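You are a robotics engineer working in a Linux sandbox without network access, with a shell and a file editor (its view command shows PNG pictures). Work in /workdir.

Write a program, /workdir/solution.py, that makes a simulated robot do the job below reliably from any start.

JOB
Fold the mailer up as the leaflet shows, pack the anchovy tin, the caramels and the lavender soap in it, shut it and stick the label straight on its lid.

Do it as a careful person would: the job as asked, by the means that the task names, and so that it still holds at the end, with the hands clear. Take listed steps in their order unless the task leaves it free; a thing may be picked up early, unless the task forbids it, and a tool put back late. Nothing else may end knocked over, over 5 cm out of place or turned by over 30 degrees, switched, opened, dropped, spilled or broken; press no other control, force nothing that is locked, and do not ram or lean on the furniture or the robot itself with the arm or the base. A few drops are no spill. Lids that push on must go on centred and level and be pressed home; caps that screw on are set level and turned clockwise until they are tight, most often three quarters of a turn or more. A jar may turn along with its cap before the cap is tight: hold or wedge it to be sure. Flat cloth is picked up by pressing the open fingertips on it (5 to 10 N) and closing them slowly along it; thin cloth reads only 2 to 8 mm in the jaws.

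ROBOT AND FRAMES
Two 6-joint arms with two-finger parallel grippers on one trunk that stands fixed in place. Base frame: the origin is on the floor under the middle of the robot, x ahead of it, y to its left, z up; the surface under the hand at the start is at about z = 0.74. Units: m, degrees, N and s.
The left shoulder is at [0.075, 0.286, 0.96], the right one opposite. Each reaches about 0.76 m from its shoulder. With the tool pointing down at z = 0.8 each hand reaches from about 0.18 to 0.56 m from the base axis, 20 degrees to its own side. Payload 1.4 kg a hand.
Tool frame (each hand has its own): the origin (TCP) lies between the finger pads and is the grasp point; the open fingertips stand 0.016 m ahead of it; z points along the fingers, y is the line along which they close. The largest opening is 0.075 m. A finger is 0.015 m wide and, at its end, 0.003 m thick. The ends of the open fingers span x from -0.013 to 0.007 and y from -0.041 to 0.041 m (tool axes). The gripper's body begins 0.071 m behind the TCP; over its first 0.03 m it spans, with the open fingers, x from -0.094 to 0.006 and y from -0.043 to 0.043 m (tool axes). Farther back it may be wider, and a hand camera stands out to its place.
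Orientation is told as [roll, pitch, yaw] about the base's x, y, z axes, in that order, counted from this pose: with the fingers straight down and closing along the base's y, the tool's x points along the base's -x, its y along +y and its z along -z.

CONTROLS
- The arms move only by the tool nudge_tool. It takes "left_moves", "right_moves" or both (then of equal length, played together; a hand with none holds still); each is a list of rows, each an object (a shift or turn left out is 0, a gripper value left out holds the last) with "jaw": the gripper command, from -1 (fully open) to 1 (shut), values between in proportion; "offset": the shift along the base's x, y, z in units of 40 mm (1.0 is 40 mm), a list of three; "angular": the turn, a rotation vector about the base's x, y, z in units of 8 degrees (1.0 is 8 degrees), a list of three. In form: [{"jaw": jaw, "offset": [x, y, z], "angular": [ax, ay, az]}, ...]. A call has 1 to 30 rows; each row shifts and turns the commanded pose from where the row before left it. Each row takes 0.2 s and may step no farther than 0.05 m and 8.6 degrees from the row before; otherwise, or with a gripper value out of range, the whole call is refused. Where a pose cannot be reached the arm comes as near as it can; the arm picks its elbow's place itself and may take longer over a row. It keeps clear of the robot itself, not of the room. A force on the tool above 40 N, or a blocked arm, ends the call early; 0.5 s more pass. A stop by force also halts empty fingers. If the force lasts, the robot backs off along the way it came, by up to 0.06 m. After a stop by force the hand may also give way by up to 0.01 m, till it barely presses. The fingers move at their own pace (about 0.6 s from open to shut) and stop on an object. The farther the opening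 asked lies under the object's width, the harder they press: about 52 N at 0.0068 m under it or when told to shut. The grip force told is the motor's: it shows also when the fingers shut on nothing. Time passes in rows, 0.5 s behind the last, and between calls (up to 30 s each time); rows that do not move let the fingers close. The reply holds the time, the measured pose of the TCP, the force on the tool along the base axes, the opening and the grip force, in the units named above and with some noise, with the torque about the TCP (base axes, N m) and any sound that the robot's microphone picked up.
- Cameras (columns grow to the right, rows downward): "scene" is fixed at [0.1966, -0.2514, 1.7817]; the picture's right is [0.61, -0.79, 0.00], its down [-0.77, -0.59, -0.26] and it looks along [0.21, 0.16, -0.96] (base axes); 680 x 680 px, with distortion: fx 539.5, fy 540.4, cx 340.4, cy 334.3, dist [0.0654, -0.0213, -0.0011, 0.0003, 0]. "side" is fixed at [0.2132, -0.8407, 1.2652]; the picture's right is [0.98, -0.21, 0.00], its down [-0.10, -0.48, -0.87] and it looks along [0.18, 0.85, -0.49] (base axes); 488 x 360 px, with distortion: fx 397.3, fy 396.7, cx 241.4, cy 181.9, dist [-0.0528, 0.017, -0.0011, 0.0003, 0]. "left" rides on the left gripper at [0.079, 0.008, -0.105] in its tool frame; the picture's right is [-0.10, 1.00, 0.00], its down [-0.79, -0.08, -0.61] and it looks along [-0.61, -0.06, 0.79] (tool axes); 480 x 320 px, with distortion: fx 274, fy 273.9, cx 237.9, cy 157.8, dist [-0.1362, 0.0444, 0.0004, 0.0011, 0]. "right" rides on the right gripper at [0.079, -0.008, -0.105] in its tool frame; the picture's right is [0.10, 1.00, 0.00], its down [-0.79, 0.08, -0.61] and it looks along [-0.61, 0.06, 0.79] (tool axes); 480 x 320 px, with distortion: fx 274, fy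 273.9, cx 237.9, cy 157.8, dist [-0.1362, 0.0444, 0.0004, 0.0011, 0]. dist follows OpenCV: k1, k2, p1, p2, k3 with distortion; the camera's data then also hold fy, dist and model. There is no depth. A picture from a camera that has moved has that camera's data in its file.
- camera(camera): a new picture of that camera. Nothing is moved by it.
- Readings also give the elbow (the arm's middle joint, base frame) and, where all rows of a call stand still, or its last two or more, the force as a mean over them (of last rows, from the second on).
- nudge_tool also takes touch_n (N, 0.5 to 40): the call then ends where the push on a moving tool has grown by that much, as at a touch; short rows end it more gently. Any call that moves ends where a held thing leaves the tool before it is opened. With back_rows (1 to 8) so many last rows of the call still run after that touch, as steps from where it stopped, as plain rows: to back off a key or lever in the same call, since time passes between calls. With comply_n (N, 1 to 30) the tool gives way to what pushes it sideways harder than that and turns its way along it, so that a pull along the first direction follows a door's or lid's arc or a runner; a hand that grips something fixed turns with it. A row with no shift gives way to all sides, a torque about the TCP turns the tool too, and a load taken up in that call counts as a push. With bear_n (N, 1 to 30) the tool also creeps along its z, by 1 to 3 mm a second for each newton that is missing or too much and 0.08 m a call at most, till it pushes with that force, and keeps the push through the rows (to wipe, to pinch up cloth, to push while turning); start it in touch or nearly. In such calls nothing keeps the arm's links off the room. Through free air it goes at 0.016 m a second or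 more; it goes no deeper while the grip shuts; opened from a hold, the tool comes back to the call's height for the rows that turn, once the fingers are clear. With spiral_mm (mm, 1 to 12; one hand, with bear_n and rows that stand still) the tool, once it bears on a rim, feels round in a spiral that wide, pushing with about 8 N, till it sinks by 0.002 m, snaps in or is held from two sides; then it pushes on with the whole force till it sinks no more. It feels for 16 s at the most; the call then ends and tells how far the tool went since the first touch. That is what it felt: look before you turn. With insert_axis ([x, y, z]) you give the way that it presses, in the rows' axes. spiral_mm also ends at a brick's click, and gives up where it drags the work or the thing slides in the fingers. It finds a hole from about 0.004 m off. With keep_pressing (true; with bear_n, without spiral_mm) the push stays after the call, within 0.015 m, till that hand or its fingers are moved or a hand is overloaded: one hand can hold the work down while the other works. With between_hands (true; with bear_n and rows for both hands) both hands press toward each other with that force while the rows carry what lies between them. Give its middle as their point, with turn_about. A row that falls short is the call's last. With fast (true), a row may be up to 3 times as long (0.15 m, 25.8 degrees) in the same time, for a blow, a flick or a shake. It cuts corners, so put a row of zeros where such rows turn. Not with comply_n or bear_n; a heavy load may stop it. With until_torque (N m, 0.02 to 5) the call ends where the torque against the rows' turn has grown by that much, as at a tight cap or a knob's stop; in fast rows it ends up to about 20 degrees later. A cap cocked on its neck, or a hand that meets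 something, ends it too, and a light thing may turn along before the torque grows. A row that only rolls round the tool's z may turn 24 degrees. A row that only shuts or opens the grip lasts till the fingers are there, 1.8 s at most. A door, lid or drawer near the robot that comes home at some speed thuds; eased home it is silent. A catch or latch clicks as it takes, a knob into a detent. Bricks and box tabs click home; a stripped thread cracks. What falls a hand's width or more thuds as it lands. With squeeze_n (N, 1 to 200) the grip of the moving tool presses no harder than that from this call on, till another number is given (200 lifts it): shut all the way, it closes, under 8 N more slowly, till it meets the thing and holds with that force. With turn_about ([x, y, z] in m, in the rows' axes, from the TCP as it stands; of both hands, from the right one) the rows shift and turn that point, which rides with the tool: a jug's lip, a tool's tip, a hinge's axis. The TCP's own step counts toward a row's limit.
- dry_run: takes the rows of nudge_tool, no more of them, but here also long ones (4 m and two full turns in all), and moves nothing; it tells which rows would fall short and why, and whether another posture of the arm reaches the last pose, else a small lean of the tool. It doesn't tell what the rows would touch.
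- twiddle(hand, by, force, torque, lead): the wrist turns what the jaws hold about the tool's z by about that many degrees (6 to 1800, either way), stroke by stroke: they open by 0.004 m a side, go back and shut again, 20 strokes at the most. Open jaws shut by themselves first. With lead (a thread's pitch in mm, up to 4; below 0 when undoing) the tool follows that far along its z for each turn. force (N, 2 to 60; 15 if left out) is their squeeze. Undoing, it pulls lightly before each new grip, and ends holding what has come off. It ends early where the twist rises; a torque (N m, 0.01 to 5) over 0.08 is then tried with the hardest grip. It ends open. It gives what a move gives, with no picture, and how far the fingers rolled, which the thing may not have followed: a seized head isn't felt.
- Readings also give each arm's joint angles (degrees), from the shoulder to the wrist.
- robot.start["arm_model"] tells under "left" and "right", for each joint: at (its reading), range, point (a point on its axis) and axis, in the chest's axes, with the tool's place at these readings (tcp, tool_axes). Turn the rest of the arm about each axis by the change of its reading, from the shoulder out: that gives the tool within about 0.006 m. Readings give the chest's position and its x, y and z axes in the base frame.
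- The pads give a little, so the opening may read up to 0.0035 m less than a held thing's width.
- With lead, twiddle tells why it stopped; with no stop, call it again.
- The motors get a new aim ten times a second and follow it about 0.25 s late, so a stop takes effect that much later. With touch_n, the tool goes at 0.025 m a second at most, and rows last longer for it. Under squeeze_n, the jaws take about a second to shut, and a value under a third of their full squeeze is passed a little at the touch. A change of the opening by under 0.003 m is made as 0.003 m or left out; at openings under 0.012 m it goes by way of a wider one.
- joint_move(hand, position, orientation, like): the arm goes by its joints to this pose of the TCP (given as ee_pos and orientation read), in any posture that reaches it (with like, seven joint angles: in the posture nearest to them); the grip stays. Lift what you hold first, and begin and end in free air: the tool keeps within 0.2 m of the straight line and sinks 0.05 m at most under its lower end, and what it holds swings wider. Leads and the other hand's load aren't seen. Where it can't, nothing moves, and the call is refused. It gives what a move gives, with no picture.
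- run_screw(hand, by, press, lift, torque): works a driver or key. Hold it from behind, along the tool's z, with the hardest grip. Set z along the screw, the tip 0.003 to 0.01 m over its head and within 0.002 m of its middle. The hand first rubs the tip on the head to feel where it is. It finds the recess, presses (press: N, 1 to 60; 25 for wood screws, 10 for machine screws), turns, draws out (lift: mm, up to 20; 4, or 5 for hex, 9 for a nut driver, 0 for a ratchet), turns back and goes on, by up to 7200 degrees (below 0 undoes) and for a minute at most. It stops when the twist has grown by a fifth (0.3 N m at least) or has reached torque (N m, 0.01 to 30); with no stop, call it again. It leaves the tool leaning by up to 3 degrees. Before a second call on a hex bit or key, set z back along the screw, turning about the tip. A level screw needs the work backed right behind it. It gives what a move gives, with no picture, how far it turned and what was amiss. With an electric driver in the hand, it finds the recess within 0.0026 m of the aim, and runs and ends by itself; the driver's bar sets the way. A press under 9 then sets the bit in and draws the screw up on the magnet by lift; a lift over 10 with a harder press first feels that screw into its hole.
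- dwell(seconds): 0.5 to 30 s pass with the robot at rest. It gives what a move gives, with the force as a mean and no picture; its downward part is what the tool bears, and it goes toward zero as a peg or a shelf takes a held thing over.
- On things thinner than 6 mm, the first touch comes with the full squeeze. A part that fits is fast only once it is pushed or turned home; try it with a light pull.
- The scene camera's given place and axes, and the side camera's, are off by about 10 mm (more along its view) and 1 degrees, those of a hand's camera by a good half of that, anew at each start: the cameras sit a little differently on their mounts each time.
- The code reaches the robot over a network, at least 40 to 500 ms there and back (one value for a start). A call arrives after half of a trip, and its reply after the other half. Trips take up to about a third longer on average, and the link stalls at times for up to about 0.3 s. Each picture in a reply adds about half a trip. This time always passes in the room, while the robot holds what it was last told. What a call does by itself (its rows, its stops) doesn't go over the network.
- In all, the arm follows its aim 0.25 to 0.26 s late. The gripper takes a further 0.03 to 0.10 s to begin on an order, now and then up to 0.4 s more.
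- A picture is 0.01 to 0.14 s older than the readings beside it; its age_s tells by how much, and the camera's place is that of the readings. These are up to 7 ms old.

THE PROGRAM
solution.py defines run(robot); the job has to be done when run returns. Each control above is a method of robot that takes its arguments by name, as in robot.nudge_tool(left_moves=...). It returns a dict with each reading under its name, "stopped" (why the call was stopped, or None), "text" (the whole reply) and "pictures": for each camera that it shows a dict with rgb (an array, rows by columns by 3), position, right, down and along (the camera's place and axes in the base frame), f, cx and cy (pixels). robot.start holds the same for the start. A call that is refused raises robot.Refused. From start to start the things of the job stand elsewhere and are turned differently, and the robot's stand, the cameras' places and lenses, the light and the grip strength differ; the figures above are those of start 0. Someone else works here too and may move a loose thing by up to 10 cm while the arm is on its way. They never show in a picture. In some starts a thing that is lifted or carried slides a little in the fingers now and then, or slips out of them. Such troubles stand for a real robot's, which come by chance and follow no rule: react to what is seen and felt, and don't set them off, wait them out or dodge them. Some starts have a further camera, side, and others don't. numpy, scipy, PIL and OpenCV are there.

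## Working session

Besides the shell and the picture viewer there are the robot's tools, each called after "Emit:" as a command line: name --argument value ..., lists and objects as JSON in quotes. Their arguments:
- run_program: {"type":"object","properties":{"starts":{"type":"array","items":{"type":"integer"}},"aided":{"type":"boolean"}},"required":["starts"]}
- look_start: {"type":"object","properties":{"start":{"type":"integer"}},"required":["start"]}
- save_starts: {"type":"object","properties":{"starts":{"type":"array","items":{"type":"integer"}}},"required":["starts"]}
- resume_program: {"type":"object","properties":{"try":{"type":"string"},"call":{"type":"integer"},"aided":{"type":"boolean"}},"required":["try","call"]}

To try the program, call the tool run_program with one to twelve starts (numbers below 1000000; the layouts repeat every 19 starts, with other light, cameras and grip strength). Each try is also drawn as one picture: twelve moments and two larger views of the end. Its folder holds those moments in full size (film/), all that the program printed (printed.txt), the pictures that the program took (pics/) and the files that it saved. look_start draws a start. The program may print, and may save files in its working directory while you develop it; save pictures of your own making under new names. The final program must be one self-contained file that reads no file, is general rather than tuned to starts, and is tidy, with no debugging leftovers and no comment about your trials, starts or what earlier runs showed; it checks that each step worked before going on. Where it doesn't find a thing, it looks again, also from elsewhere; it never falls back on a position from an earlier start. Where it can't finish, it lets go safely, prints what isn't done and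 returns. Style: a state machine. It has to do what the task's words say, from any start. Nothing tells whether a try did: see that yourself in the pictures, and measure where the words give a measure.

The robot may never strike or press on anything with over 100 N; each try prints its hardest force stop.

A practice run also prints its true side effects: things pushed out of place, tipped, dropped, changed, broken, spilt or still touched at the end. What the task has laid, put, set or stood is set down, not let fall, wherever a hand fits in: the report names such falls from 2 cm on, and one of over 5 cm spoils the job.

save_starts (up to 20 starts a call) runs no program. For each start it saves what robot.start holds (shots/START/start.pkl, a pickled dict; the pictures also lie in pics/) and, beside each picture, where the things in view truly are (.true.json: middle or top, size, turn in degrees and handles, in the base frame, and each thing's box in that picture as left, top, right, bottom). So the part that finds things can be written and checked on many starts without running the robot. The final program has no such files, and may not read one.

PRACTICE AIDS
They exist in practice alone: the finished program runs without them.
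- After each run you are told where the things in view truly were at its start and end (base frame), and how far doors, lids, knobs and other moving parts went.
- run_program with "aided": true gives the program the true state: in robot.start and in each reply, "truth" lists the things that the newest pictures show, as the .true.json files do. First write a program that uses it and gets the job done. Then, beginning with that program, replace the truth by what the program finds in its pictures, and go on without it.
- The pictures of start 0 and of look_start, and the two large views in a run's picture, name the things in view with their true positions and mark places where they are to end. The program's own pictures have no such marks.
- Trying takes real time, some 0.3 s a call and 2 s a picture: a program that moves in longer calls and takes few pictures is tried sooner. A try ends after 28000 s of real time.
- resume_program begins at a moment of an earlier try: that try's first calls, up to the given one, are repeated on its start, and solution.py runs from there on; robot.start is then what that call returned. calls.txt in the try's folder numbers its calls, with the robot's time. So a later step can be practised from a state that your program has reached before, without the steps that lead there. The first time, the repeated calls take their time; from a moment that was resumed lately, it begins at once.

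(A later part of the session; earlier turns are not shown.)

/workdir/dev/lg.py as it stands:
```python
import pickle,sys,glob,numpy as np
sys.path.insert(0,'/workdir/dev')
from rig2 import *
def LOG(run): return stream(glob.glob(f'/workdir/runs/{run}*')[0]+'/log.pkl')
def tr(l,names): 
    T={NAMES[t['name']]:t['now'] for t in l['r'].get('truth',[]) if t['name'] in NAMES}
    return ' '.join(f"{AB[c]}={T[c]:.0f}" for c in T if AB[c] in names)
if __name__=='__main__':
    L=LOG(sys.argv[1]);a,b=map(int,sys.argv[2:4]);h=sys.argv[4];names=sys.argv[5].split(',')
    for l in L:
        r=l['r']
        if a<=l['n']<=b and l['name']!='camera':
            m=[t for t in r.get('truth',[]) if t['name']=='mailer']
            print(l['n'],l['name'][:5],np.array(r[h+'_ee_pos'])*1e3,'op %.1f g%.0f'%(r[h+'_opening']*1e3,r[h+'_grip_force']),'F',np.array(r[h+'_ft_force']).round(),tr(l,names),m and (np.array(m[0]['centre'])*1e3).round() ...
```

Emit:
run_program --starts '[210,213,216,223,209,212,214,215,219,222]' --aided true

```text
start 210: the program ran to its end; ended at 1004 s after 617 calls; force stops 0; side effects: none; picture: runs/105_start210/film.png
truly, at the start (base frame, m): mailer middle [0.272, 0.178, 0.741], turned -104.0 degrees; anchovy tin middle [0.459, 0.404, 0.749], turned -3.0 degrees; mailer inside top [0.275, 0.177, 0.743], turned -104.0 degrees; caramels middle [0.498, 0.548, 0.749], turned -111.0 degrees; lavender soap middle [0.343, -0.112, 0.749], turned -152.0 degrees; label middle [0.464, -0.121, 0.815], turned -120.0 degrees; mailer left inner wall middle [0.32, 0.371, 0.741], turned to 0.0 degrees (shut 90.0, open 0.0); mailer left wall top middle [0.311, 0.338, 0.741], turned to 0.0 degrees (shut 90.0, open 0.0); mailer right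 wall top middle [0.232, 0.018, 0.741], turned to 0.0 degrees (shut 90.0, open 0.0); mailer right inner wall middle [0.223, -0.015, 0.741], turned to 0.0 degrees (shut 90.0, open 0.0); mailer right outer wall middle [0.24, 0.052, 0.741], turned to -0.0 degrees (shut 90.0, open 0.0); mailer left outer wall middle [0.303, 0.304, 0.741], turned to -0.0 degrees (shut 90.0, open 0.0); mailer right back ear middle [0.329, 0.039, 0.741], turned to 0.0 degrees (shut 90.0, open 0.0); mailer left back ear middle [0.387, 0.274, 0.741], turned to 0.0 degrees (shut 90.0, open 0.0); mailer left front ear middle [0.214, 0.317, 0.741], turned to -0.0 degrees (shut 90.0, open 0.0); mailer right front ear middle [0.156, 0.082, 0.741], turned to -0.0 degrees (shut 90.0, open 0.0)
truly, at the end (base frame, m): mailer middle [0.383, 0.21, 0.741], turned -67.0 degrees; anchovy tin middle [0.365, 0.582, 0.749], turned -4.0 degrees; mailer inside top [0.387, 0.212, 0.743], turned -67.0 degrees; caramels middle [0.498, 0.548, 0.749], turned -111.0 degrees; lavender soap middle [0.365, -0.274, 0.749], turned -152.0 degrees; label middle [0.464, -0.121, 0.815], turned -120.0 degrees; mailer left lid wing middle [0.399, 0.337, 0.862], turned to 4.4 degrees (shut 90.0, open 0.0); mailer left inner wall middle [0.304, 0.393, 0.742], turned to 0.1 degrees (shut 90.0, open 0.0); mailer right front ear middle [0.371, 0.073, 0.771], turned to -8.4 degrees (shut 90.0, open 0.0); mailer left wall top middle [0.318, 0.362, 0.742], turned to -0.1 degrees (shut 90.0, open 0.0); mailer left back ear middle [0.396, 0.347, 0.771], turned to -10.0 degrees (shut 90.0, open 0.0); mailer left outer wall middle [0.332, 0.33, 0.742], turned to 0.0 degrees (shut 90.0, open 0.0); mailer left front ear middle [0.275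, 0.296, 0.771], turned to -8.4 degrees (shut 90.0, open 0.0); mailer right inner wall middle [0.462, 0.027, 0.742], turned to 0.1 degrees (shut 90.0, open 0.0); mailer right wall top middle [0.448, 0.059, 0.742], turned to 0.6 degrees (shut 90.0, open 0.0); label feeder middle [0.496, -0.139, 0.777], turned -120.0 degrees
truly, parts that move: mailer left inner wall turns from 90 (shut) to 0 (open) degrees: 0 at the start, 0 to 0.1 on the way, 0.1 at the end; mailer left wall top turns from 90 (shut) to 0 (open) degrees: 0 at the start, -0.1 to 0.1 on the way, -0.1 at the end; mailer right wall top turns from 90 (shut) to 0 (open) degrees: 0 at the start, 0 to 0.6 on the way, 0.6 at the end; mailer right inner wall turns from 90 (shut) to 0 (open) degrees: 0 at the start, 0 to 0.1 on the way, 0.1 at the end; mailer right outer wall turns from 90 (shut) to 0 (open) degrees: -0 at the start, -0 to 2.5 on the way, 0 at the end; mailer left outer wall turns from 90 (shut) to 0 (open) degrees: -0 at the start, -0 to 3.1 on the way, 0 at the end; mailer right back ear turns from 90 (shut) to 0 (open) degrees: 0 at the start, -23.7 to 0.3 on the way, -10 at the end; mailer left back ear turns from 90 (shut) to 0 (open) degrees: 0 at the start, -23.7 to 0 on the way, -10 at the end

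start 213: the program ran to its end; ended at 899 s after 522 calls; force stops 0; side effects: none; picture: runs/105_start213/film.png
truly, at the start (base frame, m): mailer middle [0.262, 0.04, 0.741], turned -99.0 degrees; anchovy tin middle [0.199, 0.458, 0.749], turned -31.0 degrees; mailer inside top [0.266, 0.039, 0.743], turned -99.0 degrees; caramels middle [0.388, 0.367, 0.749], turned 9.0 degrees; lavender soap middle [0.271, -0.293, 0.749], turned 42.0 degrees; label middle [0.389, -0.264, 0.815], turned -83.0 degrees; mailer right outer wall middle [0.241, -0.088, 0.741], turned to -0.0 degrees (shut 90.0, open 0.0); mailer right back ear middle [0.33, -0.094, 0.741], turned to 0.0 degrees (shut 90.0, open 0.0); mailer right wall top middle [0.235, -0.123, 0.741], turned to 0.0 degrees (shut 90.0, open 0.0); mailer right inner wall middle [0.23, -0.157, 0.741], turned to 0.0 degrees (shut 90.0, open 0.0); mailer back wall middle [0.352, 0.025, 0.741], turned to -0.0 degrees (shut 90.0, open 0.0); mailer right front ear middle [0.154, -0.065, 0.741], turned to -0.0 degrees (shut 90.0, open 0.0); mailer front wall middle [0.173, 0.055, 0.741], turned to 0.0 degrees (shut 90.0, open 0.0); mailer right lid wing middle [0.422, -0.098, 0.741], turned to 0.0 degrees (shut 90.0, open 0.0); mailer left outer wall middle [0.283, 0.168, 0.741], turned to -0.0 degrees (shut 90.0, open 0.0); mailer left wall top middle [0.289, 0.202, 0.741], turned to 0.0 degrees (shut 90.0, open 0.0)
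truly, at the end (base frame, m): mailer middle [0.394, 0.12, 0.741], turned -89.0 degrees; anchovy tin middle [0.199, 0.458, 0.749], turned -31.0 degrees; mailer inside top [0.398, 0.12, 0.743], turned -89.0 degrees; caramels middle [0.356, 0.627, 0.749], turned 6.0 degrees; lavender soap middle [0.271, -0.293, 0.749], turned 42.0 degrees; label middle [0.389, -0.264, 0.815], turned -83.0 degrees; mailer right inner wall middle [0.397, -0.079, 0.742], turned to 0.0 degrees (shut 90.0, open 0.0); mailer left inner wall middle [0.39, 0.319, 0.742], turned to 0.1 degrees (shut 90.0, open 0.0); mailer right front ear middle [0.329, -0.002, 0.771], turned to -12.6 degrees (shut 90.0, open 0.0); mailer left front ear middle [0.325, 0.239, 0.771], turned to -12.6 degrees (shut 90.0, open 0.0); mailer left lid wing middle [0.45, 0.231, 0.863], turned to 8.2 degrees (shut 90.0, open 0.0); mailer left wall top middle [0.391, 0.285, 0.742], turned to -0.1 degrees (shut 90.0, open 0.0); mailer right wall top middle [0.396, -0.045, 0.742], turned to 1.0 degrees (shut 90.0, open 0.0); mailer right lid wing middle [0.456, 0.011, 0.863], turned to 1.4 degrees (shut 90.0, open 0.0); label feeder middle [0.426, -0.26, 0.777], turned -83.0 degrees; mailer left outer wall middle [0.391, 0.25, 0.742], turned to 0.0 degrees (shut 90.0, open 0.0)
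truly, parts that move: mailer right outer wall turns from 90 (shut) to 0 (open) degrees: -0 at the start, -0 to 3.6 on the way, -0 at the end; mailer right back ear turns from 90 (shut) to 0 (open) degrees: 0 at the start, -28.9 to 0.5 on the way, -13.3 at the end; mailer right wall top turns from 90 (shut) to 0 (open) degrees: 0 at the start, -0.1 to 1.1 on the way, 1 at the end; mailer right inner wall turns from 90 (shut) to 0 (open) degrees: 0 at the start, 0 to 0.2 on the way, 0 at the end; mailer back wall turns from 90 (shut) to 0 (open) degrees: -0 at the start, -0 to 100.5 on the way, 88 at the end; mailer right front ear turns from 90 (shut) to 0 (open) degrees: -0 at the start, -27.8 to -0 on the way, -12.6 at the end; mailer front wall turns from 90 (shut) to 0 (open) degrees: 0 at the start, -0.4 to 146.4 on the way, 87 at the end; mailer right lid wing turns from 90 (shut) to 0 (open) degrees: 0 at the start, 0 to 8 on the way, 1.4 at the end

start 216: the program ran to its end; ended at 1032 s after 564 calls; force stops 0; side effects: none; picture: runs/105_start216/film.png
truly, at the start (base frame, m): mailer middle [0.38, 0.076, 0.741], turned -93.0 degrees; anchovy tin middle [0.377, 0.377, 0.749], turned 27.0 degrees; mailer inside top [0.384, 0.076, 0.743], turned -93.0 degrees; caramels middle [0.592, 0.329, 0.749], turned -65.0 degrees; lavender soap middle [0.614, -0.124, 0.749], turned -94.0 degrees; label middle [0.432, -0.218, 0.815], turned -64.0 degrees; mailer left front ear middle [0.296, 0.201, 0.742], turned to 0.0 degrees (shut 90.0, open 0.0); mailer front wall middle [0.289, 0.08, 0.741], turned to -0.0 degrees (shut 90.0, open 0.0); mailer left outer wall middle [0.385, 0.206, 0.742], turned to 0.0 degrees (shut 90.0,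 open 0.0); mailer left wall top middle [0.387, 0.241, 0.742], turned to -0.0 degrees (shut 90.0, open 0.0); mailer left inner wall middle [0.389, 0.275, 0.742], turned to -0.0 degrees (shut 90.0, open 0.0); mailer left back ear middle [0.474, 0.193, 0.742], turned to 0.0 degrees (shut 90.0, open 0.0); mailer right front ear middle [0.285, -0.041, 0.741], turned to -0.0 degrees (shut 90.0, open 0.0); mailer back wall middle [0.47, 0.072, 0.741], turned to 0.0 degrees (shut 90.0, open 0.0); label feeder middle [0.465, -0.202, 0.777], turned -64.0 degrees; mailer right outer wall middle [0.374, -0.054, 0.741], turned to 0.0 degrees (shut 90.0, open 0.0)
truly, at the end (base frame, m): mailer middle [0.423, 0.158, 0.741], turned -74.0 degrees; anchovy tin middle [0.377, 0.53, 0.749], turned 27.0 degrees; mailer inside top [0.427, 0.159, 0.743], turned -74.0 degrees; caramels middle [0.508, 0.481, 0.749], turned -65.0 degrees; lavender soap middle [0.614, -0.124, 0.749], turned -94.0 degrees; label middle [0.432, -0.218, 0.815], turned -64.0 degrees; mailer left lid wing middle [0.448, 0.28, 0.863], turned to 6.0 degrees (shut 90.0, open 0.0); mailer left inner wall middle [0.367, 0.349, 0.742], turned to 0.1 degrees (shut 90.0, open 0.0); mailer right front ear middle [0.394, 0.023, 0.771], turned to -14.9 degrees (shut 90.0, open 0.0); mailer left wall top middle [0.377, 0.316, 0.742], turned to -0.1 degrees (shut 90.0, open 0.0); label feeder middle [0.465, -0.202, 0.777], turned -64.0 degrees; mailer left back ear middle [0.454, 0.292, 0.772], turned to -16.8 degrees (shut 90.0, open 0.0); mailer left front ear middle [0.325, 0.254, 0.771], turned to -14.9 degrees (shut 90.0, open 0.0); mailer left outer wall middle [0.387, 0.282, 0.742], turned to 0.0 degrees (shut 90.0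, open 0.0); mailer right inner wall middle [0.48, -0.033, 0.742], turned to 0.1 degrees (shut 90.0, open 0.0); mailer right wall top middle [0.47, 0.0, 0.742], turned to 0.6 degrees (shut 90.0, open 0.0)
truly, parts that move: mailer left front ear turns from 90 (shut) to 0 (open) degrees: 0 at the start, -30.8 to 0 on the way, -14.9 at the end; mailer front wall turns from 90 (shut) to 0 (open) degrees: -0 at the start, -0 to 147.7 on the way, 88.1 at the end; mailer left outer wall turns from 90 (shut) to 0 (open) degrees: 0 at the start, 0 to 3.1 on the way, 0 at the end; mailer left wall top turns from 90 (shut) to 0 (open) degrees: -0 at the start, -0.1 to 0.3 on the way, -0.1 at the end; mailer left inner wall turns from 90 (shut) to 0 (open) degrees: -0 at the start, -0 to 0.1 on the way, 0.1 at the end; mailer left back ear turns from 90 (shut) to 0 (open) degrees: 0 at the start, -34.5 to 0.3 on the way, -16.8 at the end; mailer right front ear turns from 90 (shut) to 0 (open) degrees: -0 at the start, -30.8 to -0 on the way, -14.9 at the end; mailer back wall turns from 90 (shut) to 0 (open) degrees: 0 at the start, 0 to 99.8 on the way, 88.8 at the end

start 223: the program ran to its end; ended at 585 s after 326 calls; force stops 0; side effects: none; picture: runs/105_start223/film.png
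truly, at the start (base frame, m): mailer middle [0.396, 0.078, 0.741], turned -107.0 degrees; anchovy tin middle [0.443, 0.373, 0.749], turned -145.0 degrees; mailer inside top [0.4, 0.077, 0.743], turned -107.0 degrees; caramels middle [0.598, 0.279, 0.749], turned 106.0 degrees; lavender soap middle [0.349, -0.236, 0.749], turned -80.0 degrees; label middle [0.589, -0.28, 0.815], turned -95.0 degrees; mailer left front ear middle [0.347, 0.221, 0.741], turned to -0.0 degrees (shut 90.0, open 0.0); mailer front wall middle [0.31, 0.105, 0.741], turned to 0.0 degrees (shut 90.0, open 0.0); mailer left outer wall middle [0.435, 0.203, 0.741], turned to -0.0 degrees (shut 90.0, open 0.0); mailer left wall top middle [0.445, 0.236, 0.741], turned to 0.0 degrees (shut 90.0, open 0.0); mailer left inner wall middle [0.455, 0.269, 0.741], turned to 0.0 degrees (shut 90.0, open 0.0); mailer left back ear middle [0.517, 0.168, 0.741], turned to 0.0 degrees (shut 90.0, open 0.0); mailer back wall middle [0.483, 0.052, 0.741], turned to -0.0 degrees (shut 90.0, open 0.0); mailer right front ear middle [0.275, -0.011, 0.741], turned to -0.0 degrees (shut 90.0, open 0.0); mailer right inner wall middle [0.337, -0.112, 0.741], turned to 0.0 degrees (shut 90.0, open 0.0); mailer right wall top middle [0.347, -0.079, 0.741], turned to 0.0 degrees (shut 90.0, open 0.0)
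truly, at the end (base frame, m): mailer middle [0.388, 0.137, 0.741], turned -90.0 degrees; anchovy tin middle [0.54, 0.55, 0.749], turned -145.0 degrees; mailer inside top [0.392, 0.137, 0.743], turned -90.0 degrees; caramels middle [0.598, 0.279, 0.749], turned 106.0 degrees; lavender soap middle [0.349, -0.236, 0.749], turned -80.0 degrees; label middle [0.589, -0.28, 0.815], turned -95.0 degrees; mailer left inner wall middle [0.39, 0.336, 0.742], turned to 0.1 degrees (shut 90.0, open 0.0); mailer left front ear middle [0.323, 0.258, 0.771], turned to -11.2 degrees (shut 90.0, open 0.0); mailer right inner wall middle [0.387, -0.062, 0.742], turned to -0.0 degrees (shut 90.0, open 0.0); mailer right front ear middle [0.322, 0.017, 0.771], turned to -11.2 degrees (shut 90.0, open 0.0); mailer right lid wing middle [0.448, 0.026, 0.863], turned to 5.1 degrees (shut 90.0, open 0.0); mailer left lid wing middle [0.452, 0.247, 0.863], turned to 0.0 degrees (shut 90.0, open 0.0); mailer left wall top middle [0.39, 0.302, 0.742], turned to -0.1 degrees (shut 90.0, open 0.0); mailer right wall top middle [0.387, -0.028, 0.742], turned to 0.1 degrees (shut 90.0, open 0.0); mailer left outer wall middle [0.389, 0.267, 0.742], turned to 0.0 degrees (shut 90.0, open 0.0); mailer right outer wall middle [0.387, 0.007, 0.742], turned to 0.0 degrees (shut 90.0, open 0.0)
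truly, parts that move: mailer left front ear turns from 90 (shut) to 0 (open) degrees: -0 at the start, -25.1 to -0 on the way, -11.2 at the end; mailer front wall turns from 90 (shut) to 0 (open) degrees: 0 at the start, 0 to 145.5 on the way, 86.4 at the end; mailer left outer wall turns from 90 (shut) to 0 (open) degrees: -0 at the start, -0 to 2.2 on the way, 0 at the end; mailer left wall top turns from 90 (shut) to 0 (open) degrees: 0 at the start, -0.1 to 0.4 on the way, -0.1 at the end; mailer left inner wall turns from 90 (shut) to 0 (open) degrees: 0 at the start, 0 to 0.1 on the way, 0.1 at the end; mailer left back ear turns from 90 (shut) to 0 (open) degrees: 0 at the start, -27.9 to 0 on the way, -13.1 at the end; mailer back wall turns from 90 (shut) to 0 (open) degrees: -0 at the start, -0 to 100.4 on the way, 87.6 at the end; mailer right front ear turns from 90 (shut) to 0 (open) degrees: -0 at the start, -25.1 to -0 on the way, -11.2 at the end

start 209: the program ran to its end; ended at 748 s after 442 calls; force stops 0; side effects: none; picture: runs/105_start209/film.png
truly, at the start (base frame, m): mailer middle [0.416, -0.055, 0.741], turned -89.0 degrees; anchovy tin middle [0.647, 0.217, 0.749], turned 6.0 degrees; mailer inside top [0.42, -0.055, 0.743], turned -89.0 degrees; caramels middle [0.363, 0.35, 0.749], turned -70.0 degrees; lavender soap middle [0.34, -0.371, 0.749], turned -23.0 degrees; label middle [0.469, -0.357, 0.815], turned -68.0 degrees; label feeder middle [0.503, -0.344, 0.777], turned -68.0 degrees; mailer right inner wall middle [0.42, -0.254, 0.741], turned to 0.0 degrees (shut 90.0, open 0.0); mailer left inner wall middle [0.412, 0.144, 0.741], turned to 0.0 degrees (shut 90.0, open 0.0); mailer right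 front ear middle [0.329, -0.178, 0.741], turned to -0.0 degrees (shut 90.0, open 0.0); mailer right wall top middle [0.419, -0.22, 0.741], turned to 0.0 degrees (shut 90.0, open 0.0); mailer left wall top middle [0.413, 0.11, 0.741], turned to 0.0 degrees (shut 90.0, open 0.0); mailer right outer wall middle [0.418, -0.185, 0.741], turned to -0.0 degrees (shut 90.0, open 0.0)
truly, at the end (base frame, m): mailer middle [0.423, 0.07, 0.741], turned -88.0 degrees; anchovy tin middle [0.594, 0.453, 0.749], turned 6.0 degrees; mailer inside top [0.427, 0.07, 0.743], turned -88.0 degrees; caramels middle [0.339, 0.505, 0.749], turned -69.0 degrees; lavender soap middle [0.34, -0.371, 0.749], turned -23.0 degrees; label middle [0.469, -0.357, 0.815], turned -68.0 degrees; mailer left inner wall middle [0.417, 0.269, 0.741], turned to 0.0 degrees (shut 90.0, open 0.0); mailer left front ear middle [0.353, 0.188, 0.771], turned to -13.1 degrees (shut 90.0, open 0.0); mailer right front ear middle [0.36, -0.052, 0.771], turned to -13.1 degrees (shut 90.0, open 0.0); mailer right inner wall middle [0.429, -0.129, 0.742], turned to 0.0 degrees (shut 90.0, open 0.0); mailer left lid wing middle [0.484, 0.183, 0.862], turned to 1.4 degrees (shut 90.0, open 0.0); mailer left wall top middle [0.418, 0.235, 0.742], turned to -0.0 degrees (shut 90.0, open 0.0); mailer right lid wing middle [0.488, -0.038, 0.863], turned to 8.5 degrees (shut 90.0, open 0.0); mailer right wall top middle [0.428, -0.095, 0.742], turned to 0.7 degrees (shut 90.0, open 0.0); mailer left outer wall middle [0.419, 0.2, 0.742], turned to 0.0 degrees (shut 90.0, open 0.0); mailer right outer wall middle [0.427, -0.06, 0.742], turned to 0.0 degrees (shut 90.0, open 0.0)
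truly, parts that move: mailer right inner wall turns from 90 (shut) to 0 (open) degrees: 0 at the start, 0 to 0.1 on the way, 0 at the end; mailer left inner wall turns from 90 (shut) to 0 (open) degrees: 0 at the start, 0 to 0.1 on the way, 0 at the end; mailer right front ear turns from 90 (shut) to 0 (open) degrees: -0 at the start, -27.9 to -0 on the way, -13.1 at the end; mailer right wall top turns from 90 (shut) to 0 (open) degrees: 0 at the start, -0.1 to 0.7 on the way, 0.7 at the end; mailer left wall top turns from 90 (shut) to 0 (open) degrees: 0 at the start, -0.1 to 0.1 on the way, -0 at the end; mailer right outer wall turns from 90 (shut) to 0 (open) degrees: -0 at the start, -0 to 2.5 on the way, 0 at the end; mailer left outer wall turns from 90 (shut) to 0 (open) degrees: -0 at the start, -0 to 3.4 on the way, 0 at the end; mailer left front ear turns from 90 (shut) to 0 (open) degrees: -0 at the start, -27.9 to -0 on the way, -13.1 at the end

start 212: the program ran to its end; ended at 991 s after 595 calls; force stops 0; side effects: none; picture: runs/105_start212/film.png
truly, at the start (base frame, m): mailer middle [0.393, -0.038, 0.741], turned 59.0 degrees; anchovy tin middle [0.454, 0.213, 0.749], turned 57.0 degrees; mailer inside top [0.389, -0.035, 0.743], turned 59.0 degrees; caramels middle [0.236, 0.249, 0.749], turned 161.0 degrees; lavender soap middle [0.434, -0.362, 0.749], turned -96.0 degrees; label middle [0.518, -0.377, 0.815], turned -102.0 degrees; mailer right back ear middle [0.379, 0.112, 0.741], turned to 0.0 degrees (shut 90.0, open 0.0); mailer right lid wing middle [0.295, 0.15, 0.741], turned to 0.0 degrees (shut 90.0, open 0.0); mailer back wall middle [0.315, 0.009, 0.741], turned to -0.0 degrees (shut 90.0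, open 0.0); mailer lid middle [0.239, 0.055, 0.741], turned to -0.0 degrees (shut 90.0, open 0.0); mailer right outer wall middle [0.46, 0.074, 0.741], turned to -0.0 degrees (shut 90.0, open 0.0); mailer right wall top middle [0.478, 0.104, 0.741], turned to 0.0 degrees (shut 90.0, open 0.0); mailer tuck flap middle [0.166, 0.099, 0.741], turned to -0.0 degrees (shut 90.0, open 0.0); mailer right inner wall middle [0.495, 0.133, 0.741], turned to 0.0 degrees (shut 90.0, open 0.0); mailer left lid wing middle [0.182, -0.039, 0.741], turned to 0.0 degrees (shut 90.0, open 0.0); mailer left back ear middle [0.254, -0.096, 0.741], turned to 0.0 degrees (shut 90.0, open 0.0)
truly, at the end (base frame, m): mailer middle [0.406, 0.013, 0.741], turned -85.0 degrees; anchovy tin middle [0.385, 0.503, 0.749], turned 57.0 degrees; mailer inside top [0.41, 0.013, 0.743], turned -85.0 degrees; caramels middle [0.524, 0.491, 0.749], turned 162.0 degrees; lavender soap middle [0.434, -0.362, 0.749], turned -96.0 degrees; label middle [0.518, -0.377, 0.815], turned -102.0 degrees; mailer left inner wall middle [0.39, 0.211, 0.741], turned to 0.0 degrees (shut 90.0, open 0.0); mailer left lid wing middle [0.457, 0.128, 0.863], turned to 3.7 degrees (shut 90.0, open 0.0); mailer right front ear middle [0.349, -0.112, 0.771], turned to -15.8 degrees (shut 90.0, open 0.0); mailer left front ear middle [0.33, 0.127, 0.771], turned to -15.8 degrees (shut 90.0, open 0.0); mailer right inner wall middle [0.422, -0.186, 0.742], turned to -0.0 degrees (shut 90.0, open 0.0); mailer left wall top middle [0.393, 0.177, 0.741], turned to -0.0 degrees (shut 90.0, open 0.0); mailer right wall top middle [0.419, -0.151, 0.742], turned to 0.4 degrees (shut 90.0, open 0.0); mailer right lid wing middle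 [0.476, -0.092, 0.863], turned to 0.3 degrees (shut 90.0, open 0.0); mailer left outer wall middle [0.396, 0.143, 0.742], turned to 0.0 degrees (shut 90.0, open 0.0); mailer right outer wall middle [0.416, -0.117, 0.742], turned to 0.0 degrees (shut 90.0, open 0.0)
truly, parts that move: mailer right back ear turns from 90 (shut) to 0 (open) degrees: 0 at the start, -31.1 to 0.4 on the way, -14.6 at the end; mailer right lid wing turns from 90 (shut) to 0 (open) degrees: 0 at the start, 0 to 0.3 on the way, 0.3 at the end; mailer back wall turns from 90 (shut) to 0 (open) degrees: -0 at the start, -0 to 100.8 on the way, 88 at the end; mailer lid turns from 90 (shut) to 0 (open) degrees: -0 at the start, -0.3 to 4.6 on the way, 1.3 at the end; mailer right outer wall turns from 90 (shut) to 0 (open) degrees: -0 at the start, -0 to 2.4 on the way, 0 at the end; mailer right wall top turns from 90 (shut) to 0 (open) degrees: 0 at the start, 0 to 0.4 on the way, 0.4 at the end; mailer tuck flap turns from 90 (shut) to 0 (open) degrees: -0 at the start, -0 to -0 on the way, 0 at the end; mailer right inner wall turns from 90 (shut) to 0 (open) degrees: 0 at the start, 0 to 0 on the way, -0 at the end

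start 214: the program ran to its end; ended at 621 s after 318 calls; force stops 0; side effects: none; picture: runs/105_start214/film.png
truly, at the start (base frame, m): mailer middle [0.387, -0.059, 0.741], turned -102.0 degrees; anchovy tin middle [0.393, 0.273, 0.749], turned -74.0 degrees; mailer inside top [0.391, -0.06, 0.743], turned -102.0 degrees; caramels middle [0.613, 0.199, 0.749], turned 107.0 degrees; lavender soap middle [0.326, -0.37, 0.749], turned 77.0 degrees; label middle [0.448, -0.416, 0.815], turned -95.0 degrees; mailer right outer wall middle [0.359, -0.186, 0.741], turned to -0.0 degrees (shut 90.0, open 0.0); mailer right wall top middle [0.352, -0.22, 0.741], turned to 0.0 degrees (shut 90.0, open 0.0); mailer right inner wall middle [0.345, -0.254, 0.741], turned to 0.0 degrees (shut 90.0, open 0.0); mailer right front ear middle [0.274, -0.159, 0.741], turned to -0.0 degrees (shut 90.0, open 0.0); mailer right back ear middle [0.448, -0.197, 0.741], turned to 0.0 degrees (shut 90.0, open 0.0); mailer left front ear middle [0.326, 0.078, 0.741], turned to -0.0 degrees (shut 90.0, open 0.0); mailer front wall middle [0.299, -0.04, 0.741], turned to 0.0 degrees (shut 90.0, open 0.0); mailer back wall middle [0.476, -0.079, 0.741], turned to -0.0 degrees (shut 90.0, open 0.0); mailer left outer wall middle [0.415, 0.068, 0.741], turned to -0.0 degrees (shut 90.0, open 0.0); mailer right lid wing middle [0.54, -0.205, 0.741], turned to 0.0 degrees (shut 90.0, open 0.0)
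truly, at the end (base frame, m): mailer middle [0.385, -0.007, 0.741], turned -90.0 degrees; anchovy tin middle [0.463, 0.445, 0.749], turned -75.0 degrees; mailer inside top [0.389, -0.007, 0.743], turned -90.0 degrees; caramels middle [0.613, 0.199, 0.749], turned 107.0 degrees; lavender soap middle [0.326, -0.37, 0.749], turned 77.0 degrees; label middle [0.448, -0.416, 0.815], turned -95.0 degrees; mailer left inner wall middle [0.385, 0.192, 0.741], turned to 0.0 degrees (shut 90.0, open 0.0); mailer right inner wall middle [0.386, -0.207, 0.742], turned to -0.0 degrees (shut 90.0, open 0.0); mailer right front ear middle [0.316, -0.126, 0.772], turned to -25.3 degrees (shut 90.0, open 0.0); mailer left front ear middle [0.315, 0.111, 0.772], turned to -25.3 degrees (shut 90.0, open 0.0); mailer left lid wing middle [0.447, 0.103, 0.863], turned to 4.2 degrees (shut 90.0, open 0.0); mailer left wall top middle [0.385, 0.157, 0.742], turned to -0.0 degrees (shut 90.0, open 0.0); mailer right lid wing middle [0.449, -0.118, 0.863], turned to 0.0 degrees (shut 90.0, open 0.0); mailer right wall top middle [0.386, -0.172, 0.742], turned to 0.4 degrees (shut 90.0, open 0.0); mailer left outer wall middle [0.385, 0.123, 0.742], turned to 0.0 degrees (shut 90.0, open 0.0); mailer right outer wall middle [0.386, -0.137, 0.742], turned to 0.0 degrees (shut 90.0, open 0.0)
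truly, parts that move: mailer right outer wall turns from 90 (shut) to 0 (open) degrees: -0 at the start, -0 to 2.7 on the way, 0 at the end; mailer right wall top turns from 90 (shut) to 0 (open) degrees: 0 at the start, 0 to 0.4 on the way, 0.4 at the end; mailer right inner wall turns from 90 (shut) to 0 (open) degrees: 0 at the start, 0 to 0 on the way, -0 at the end; mailer right front ear turns from 90 (shut) to 0 (open) degrees: -0 at the start, -49.7 to -0 on the way, -25.3 at the end; mailer right back ear turns from 90 (shut) to 0 (open) degrees: 0 at the start, -27.8 to 0 on the way, -12.5 at the end; mailer left front ear turns from 90 (shut) to 0 (open) degrees: -0 at the start, -49.7 to -0 on the way, -25.3 at the end; mailer front wall turns from 90 (shut) to 0 (open) degrees: 0 at the start, 0 to 152.4 on the way, 90.6 at the end; mailer back wall turns from 90 (shut) to 0 (open) degrees: -0 at the start, -0 to 100.8 on the way, 87.2 at the end

start 215: the program ran to its end; ended at 599 s after 389 calls; force stops 0; side effects: none; picture: runs/105_start215/film.png
truly, at the start (base frame, m): mailer middle [0.464, 0.114, 0.741], turned -84.0 degrees; anchovy tin middle [0.453, 0.552, 0.749], turned -162.0 degrees; mailer inside top [0.468, 0.114, 0.743], turned -84.0 degrees; caramels middle [0.615, 0.441, 0.749], turned 95.0 degrees; lavender soap middle [0.48, -0.251, 0.749], turned 53.0 degrees; label middle [0.619, -0.147, 0.815], turned -84.0 degrees; mailer left inner wall middle [0.444, 0.312, 0.741], turned to 0.0 degrees (shut 90.0, open 0.0); mailer left wall top middle [0.447, 0.278, 0.741], turned to 0.0 degrees (shut 90.0, open 0.0); mailer right inner wall middle [0.484, -0.085, 0.741], turned to 0.0 degrees (shut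 90.0, open 0.0); mailer left front ear middle [0.363, 0.225, 0.741], turned to -0.0 degrees (shut 90.0, open 0.0)
truly, at the end (base frame, m): mailer middle [0.414, 0.073, 0.741], turned -77.0 degrees; anchovy tin middle [0.453, 0.552, 0.749], turned -162.0 degrees; mailer inside top [0.418, 0.074, 0.743], turned -77.0 degrees; caramels middle [0.615, 0.441, 0.749], turned 95.0 degrees; lavender soap middle [0.48, -0.251, 0.749], turned 53.0 degrees; label middle [0.619, -0.147, 0.815], turned -84.0 degrees; mailer left lid wing middle [0.446, 0.194, 0.863], turned to 4.9 degrees (shut 90.0, open 0.0); mailer left inner wall middle [0.368, 0.267, 0.742], turned to 0.1 degrees (shut 90.0, open 0.0); mailer right front ear middle [0.378, -0.06, 0.771], turned to -11.5 degrees (shut 90.0, open 0.0); mailer left wall top middle [0.376, 0.233, 0.742], turned to -0.1 degrees (shut 90.0, open 0.0); mailer left front ear middle [0.322, 0.175, 0.771], turned to -11.5 degrees (shut 90.0, open 0.0); mailer right inner wall middle [0.46, -0.121, 0.742], turned to 0.0 degrees (shut 90.0, open 0.0); mailer left back ear middle [0.451, 0.205, 0.771], turned to -14.4 degrees (shut 90.0, open 0.0); mailer left outer wall middle [0.384, 0.199, 0.742], turned to 0.0 degrees (shut 90.0, open 0.0); mailer right wall top middle [0.452, -0.088, 0.742], turned to 0.4 degrees (shut 90.0, open 0.0); mailer right lid wing middle [0.499, -0.02, 0.863], turned to 0.1 degrees (shut 90.0, open 0.0)
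truly, parts that move: mailer left inner wall turns from 90 (shut) to 0 (open) degrees: 0 at the start, 0 to 0.1 on the way, 0.1 at the end; mailer left wall top turns from 90 (shut) to 0 (open) degrees: 0 at the start, -0.1 to 0.1 on the way, -0.1 at the end; mailer right inner wall turns from 90 (shut) to 0 (open) degrees: 0 at the start, 0 to 0.1 on the way, 0 at the end; mailer left front ear turns from 90 (shut) to 0 (open) degrees: -0 at the start, -25.7 to -0 on the way, -11.5 at the end; mailer left outer wall turns from 90 (shut) to 0 (open) degrees: -0 at the start, -0 to 3 on the way, 0 at the end; mailer right wall top turns from 90 (shut) to 0 (open) degrees: 0 at the start, -0.1 to 0.4 on the way, 0.4 at the end; mailer right front ear turns from 90 (shut) to 0 (open) degrees: -0 at the start, -25.7 to -0 on the way, -11.5 at the end; mailer left back ear turns from 90 (shut) to 0 (open) degrees: 0 at the start, -31.4 to 0.2 on the way, -14.4 at the end

start 219: the program ran to its end; ended at 794 s after 495 calls; force stops 0; side effects: none; picture: runs/105_start219/film.png
truly, at the start (base frame, m): mailer middle [0.378, 0.157, 0.741], turned -87.0 degrees; anchovy tin middle [0.54, 0.411, 0.749], turned -138.0 degrees; mailer inside top [0.382, 0.158, 0.743], turned -87.0 degrees; caramels middle [0.525, 0.599, 0.749], turned 34.0 degrees; lavender soap middle [0.454, -0.16, 0.749], turned 96.0 degrees; label middle [0.571, -0.074, 0.815], turned -104.0 degrees; mailer left inner wall middle [0.366, 0.356, 0.741], turned to 0.0 degrees (shut 90.0, open 0.0); mailer left wall top middle [0.368, 0.322, 0.741], turned to 0.0 degrees (shut 90.0, open 0.0); mailer left front ear middle [0.282, 0.273, 0.741], turned to -0.0 degrees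 (shut 90.0, open 0.0); mailer left outer wall middle [0.37, 0.287, 0.741], turned to -0.0 degrees (shut 90.0, open 0.0); mailer right inner wall middle [0.39, -0.041, 0.741], turned to 0.0 degrees (shut 90.0, open 0.0); mailer right wall top middle [0.388, -0.007, 0.741], turned to 0.0 degrees (shut 90.0, open 0.0); mailer left back ear middle [0.46, 0.284, 0.741], turned to 0.0 degrees (shut 90.0, open 0.0)
truly, at the end (base frame, m): mailer middle [0.388, -0.051, 0.741], turned -87.0 degrees; anchovy tin middle [0.373, 0.625, 0.749], turned -142.0 degrees; mailer inside top [0.392, -0.05, 0.743], turned -87.0 degrees; caramels middle [0.525, 0.599, 0.749], turned 34.0 degrees; lavender soap middle [0.558, -0.458, 0.749], turned 96.0 degrees; label middle [0.571, -0.074, 0.815], turned -104.0 degrees; mailer left inner wall middle [0.376, 0.148, 0.742], turned to -0.0 degrees (shut 90.0, open 0.0); mailer right front ear middle [0.328, -0.175, 0.771], turned to -16.7 degrees (shut 90.0, open 0.0); mailer left lid wing middle [0.442, 0.063, 0.863], turned to 4.4 degrees (shut 90.0, open 0.0); mailer left front ear middle [0.314, 0.065, 0.771], turned to -16.7 degrees (shut 90.0, open 0.0); mailer right inner wall middle [0.4, -0.25, 0.741], turned to 0.0 degrees (shut 90.0, open 0.0); mailer left wall top middle [0.378, 0.114, 0.742], turned to 0.2 degrees (shut 90.0, open 0.0); mailer right lid wing middle [0.457, -0.157, 0.863], turned to 0.3 degrees (shut 90.0, open 0.0); mailer right wall top middle [0.398, -0.215, 0.742], turned to -0.0 degrees (shut 90.0, open 0.0); mailer left outer wall middle [0.38, 0.079, 0.741], turned to -0.0 degrees (shut 90.0, open 0.0); mailer right outer wall middle [0.396, -0.18, 0.742], turned to 0.0 degrees (shut 90.0, open 0.0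)
truly, parts that move: mailer left inner wall turns from 90 (shut) to 0 (open) degrees: 0 at the start, 0 to 0 on the way, -0 at the end; mailer left wall top turns from 90 (shut) to 0 (open) degrees: 0 at the start, 0 to 0.2 on the way, 0.2 at the end; mailer left front ear turns from 90 (shut) to 0 (open) degrees: -0 at the start, -34.8 to -0 on the way, -16.7 at the end; mailer left outer wall turns from 90 (shut) to 0 (open) degrees: -0 at the start, -0 to 3 on the way, -0 at the end; mailer right inner wall turns from 90 (shut) to 0 (open) degrees: 0 at the start, 0 to 0.1 on the way, 0 at the end; mailer right wall top turns from 90 (shut) to 0 (open) degrees: 0 at the start, -0.1 to 0.6 on the way, -0 at the end; mailer left back ear turns from 90 (shut) to 0 (open) degrees: 0 at the start, -28.2 to 1.3 on the way, -13.4 at the end; mailer front wall turns from 90 (shut) to 0 (open) degrees: 0 at the start, -0.2 to 148.6 on the way, 88.3 at the end

start 222: the program ran to its end; ended at 743 s after 525 calls; force stops 0; side effects: none; picture: runs/105_start222/film.png
truly, at the start (base frame, m): mailer middle [0.41, 0.092, 0.741], turned 36.0 degrees; anchovy tin middle [0.361, 0.457, 0.749], turned 150.0 degrees; mailer inside top [0.408, 0.096, 0.743], turned 36.0 degrees; caramels middle [0.493, 0.484, 0.749], turned 135.0 degrees; lavender soap middle [0.268, -0.131, 0.749], turned 137.0 degrees; label middle [0.583, -0.142, 0.815], turned -89.0 degrees; mailer tuck flap middle [0.254, 0.306, 0.741], turned to -0.0 degrees (shut 90.0, open 0.0); mailer lid middle [0.304, 0.237, 0.741], turned to -0.0 degrees (shut 90.0, open 0.0); mailer right lid wing middle [0.393, 0.303, 0.741], turned to 0.0 degrees (shut 90.0, open 0.0); mailer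 left lid wing middle [0.215, 0.173, 0.741], turned to 0.0 degrees (shut 90.0, open 0.0); mailer back wall middle [0.357, 0.166, 0.741], turned to -0.0 degrees (shut 90.0, open 0.0); mailer right back ear middle [0.456, 0.236, 0.741], turned to 0.0 degrees (shut 90.0, open 0.0); mailer left back ear middle [0.26, 0.093, 0.741], turned to 0.0 degrees (shut 90.0, open 0.0); mailer right outer wall middle [0.515, 0.169, 0.741], turned to -0.0 degrees (shut 90.0, open 0.0); mailer left outer wall middle [0.305, 0.016, 0.741], turned to -0.0 degrees (shut 90.0, open 0.0); mailer right wall top middle [0.543, 0.19, 0.741], turned to 0.0 degrees (shut 90.0, open 0.0)
truly, at the end (base frame, m): mailer middle [0.39, 0.058, 0.741], turned -81.0 degrees; anchovy tin middle [0.361, 0.457, 0.749], turned 150.0 degrees; mailer inside top [0.394, 0.058, 0.743], turned -81.0 degrees; caramels middle [0.493, 0.484, 0.749], turned 135.0 degrees; lavender soap middle [0.268, -0.131, 0.749], turned 137.0 degrees; label middle [0.583, -0.142, 0.815], turned -89.0 degrees; mailer left lid wing middle [0.43, 0.176, 0.863], turned to 3.9 degrees (shut 90.0, open 0.0); mailer left inner wall middle [0.357, 0.254, 0.741], turned to 0.0 degrees (shut 90.0, open 0.0); mailer right front ear middle [0.344, -0.072, 0.771], turned to -13.5 degrees (shut 90.0, open 0.0); mailer left wall top middle [0.363, 0.22, 0.742], turned to -0.0 degrees (shut 90.0, open 0.0); mailer left front ear middle [0.305, 0.166, 0.771], turned to -13.5 degrees (shut 90.0, open 0.0); mailer right inner wall middle [0.422, -0.139, 0.742], turned to 0.0 degrees (shut 90.0, open 0.0); mailer right wall top middle [0.417, -0.105, 0.742], turned to 0.6 degrees (shut 90.0, open 0.0); mailer left outer wall middle [0.369,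 0.186, 0.742], turned to 0.0 degrees (shut 90.0, open 0.0); mailer right lid wing middle [0.468, -0.041, 0.863], turned to 0.0 degrees (shut 90.0, open 0.0); mailer left back ear middle [0.437, 0.187, 0.771], turned to -16.3 degrees (shut 90.0, open 0.0)
truly, parts that move: mailer tuck flap turns from 90 (shut) to 0 (open) degrees: -0 at the start, -0 to -0 on the way, 0 at the end; mailer lid turns from 90 (shut) to 0 (open) degrees: -0 at the start, -0 to 4.6 on the way, 1.3 at the end; mailer right lid wing turns from 90 (shut) to 0 (open) degrees: 0 at the start, 0 to 0 on the way, 0 at the end; mailer left lid wing turns from 90 (shut) to 0 (open) degrees: 0 at the start, 0 to 15.1 on the way, 3.9 at the end; mailer back wall turns from 90 (shut) to 0 (open) degrees: -0 at the start, -0 to 100.5 on the way, 88.4 at the end; mailer right back ear turns from 90 (shut) to 0 (open) degrees: 0 at the start, -34.1 to 0 on the way, -16.5 at the end; mailer left back ear turns from 90 (shut) to 0 (open) degrees: 0 at the start, -34.1 to 0.1 on the way, -16.3 at the end; mailer right outer wall turns from 90 (shut) to 0 (open) degrees: -0 at the start, -0 to 2.7 on the way, 0 at the end
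```

```bash
cd /workdir/dev; python fw2.py 105 2>&1 | cut -c1-200; grep -H "!!\|END" ../runs/105_start*/trace.txt | cut -c9-220
```

```text
105_209  l box 402   70 y  1 tip [12.5 82.9  2.9] att [ 92.3   2.6 -37. ] F 22 q [12. 52. 90.] | turn 1 moved 2 front 147
105_210  l box 367  209 y 23 tip [12.7 82.4  5.1] att [ 91.8   1.5 -37.4] F 26 q [11. 52. 85.] | turn 0 moved 1 front 144
105_212  l box 381   20 y  5 tip [15.6 85.3  1.2] att [ 91.    3.4 -36.5] F 24 q [ -5.  54. 108.] | turn 1 moved 1 front 148
105_213  l box 381  118 y  0 tip [16.4 82.9  5.5] att [ 90.6   4.  -36.6] F 25 q [24. 52. 83.] | turn 0 moved 1 front 146
105_214  l box 376   -1 y -0 tip [17.7 82.1  3.5] att [ 91.1   3.6 -36.6] F 22 q [  1.  53. 107.] | turn 1 moved 2 front 152
105_215  l box 410   70 y 12 tip [22.4 86.6  4. ] att [ 91.2   5.5 -35.5] F 25 q [  3.  56. 108.] | turn 1 moved 4 front 146
105_216  l box 412  157 y 15 tip [17.3 84.2  7.1] att [ 91.3   4.2 -36.8] F 25 q [14. 54. 95.] | turn 0 moved 3 front 144
105_216  l box 415  157 y 16 tip [18.  84.3  6.1] att [ 91.2   4.  -36.6] F 24 q [14. 54. 97.] | turn 0 moved 0 front 148
105_219  r box 373  -47 y  5 tip [ 15.6 -83.2   5.6] att [-91.5   2.5  37. ] F 24 q [20. 54. 92.] | turn -1 moved 2 front 149
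105_222  l box 380   58 y  9 tip [16.9 84.8  3.3] att [ 91.    4.2 -36.4] F 24 q [ -5.  55. 109.] | turn 0 moved 2 front 147
105_223  l box 373  136 y -1 tip [15.5 82.6  6.3] att [ 90.4   4.3 -36.8] F 24 q [28. 54. 77.] | turn 1 moved 1 front 146
105_start209/trace.txt:END arranging 442 1224s 00:56 BW=86? FW=87 LBE=-12? LFE=-13 RBE=-12? RFE=-13 RLW=8 | 423 70 741 y2 t0
105_start210/trace.txt:  !! the left hand can't reach [0.3 0.2 0.8] ['crease_walls', 'leave', 'go', 'follow', 'plan']
105_start210/trace.txt:END arranging 617 1603s 01:03 BW=86 FW=86 LBE=-10 LFE=-8 LLW=4 RBE=-10? RFE=-8 | 383 210 741 y23 t0
105_start212/trace.txt:END arranging 595 1577s 01:02 BW=88? FW=88 LBE=-15? LFE=-16 LLW=4 RBE=-15? RFE=-16 | 406 13 741 y5 t0
105_start213/trace.txt:END arranging 522 1463s 01:00 BW=88? FW=87 LBE=-13? LFE=-13 LLW=8 RBE=-13? RFE=-13 | 394 120 741 y1 t0
105_start214/trace.txt:END arranging 318 1047s 00:53 BW=87? FW=91 LBE=-12? LFE=-25 LLW=4 RBE=-12? RFE=-25 | 385 -7 741 y0 t0
105_start215/trace.txt:  !! the front edge of the blank didn't come up ['drive', 'advance', 'working', 'crease_walls', 'expect']
105_start215/trace.txt:END arranging 389 985s 00:52 BW=88 FW=87 LBE=-14 LFE=-12 LLW=5 RBE=-14? RFE=-12 | 414 73 741 y13 t0
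105_start216/trace.txt:END arranging 564 1606s 01:03 BW=89 FW=88 LBE=-17 LFE=-15 LLW=6 RBE=-17? RFE=-15 | 423 158 741 y16 t0
105_start219/trace.txt:END arranging 495 1298s 00:57 BW=88? FW=88 LBE=-13? LFE=-17 LLW=4 RBE=-14? RFE=-17 | 388 -51 741 y3 t0
105_start222/trace.txt:END arranging 525 1295s 00:58 BW=88 FW=88 LBE=-16 LFE=-14 LLW=4 RBE=-16? RFE=-14 | 390 58 741 y9 t0
105_start223/trace.txt:END arranging 326 970s 00:53 BW=88? FW=87 LBE=-13? LFE=-11 RBE=-13? RFE=-11 RLW=5 | 388 137 741 y0 t0
```

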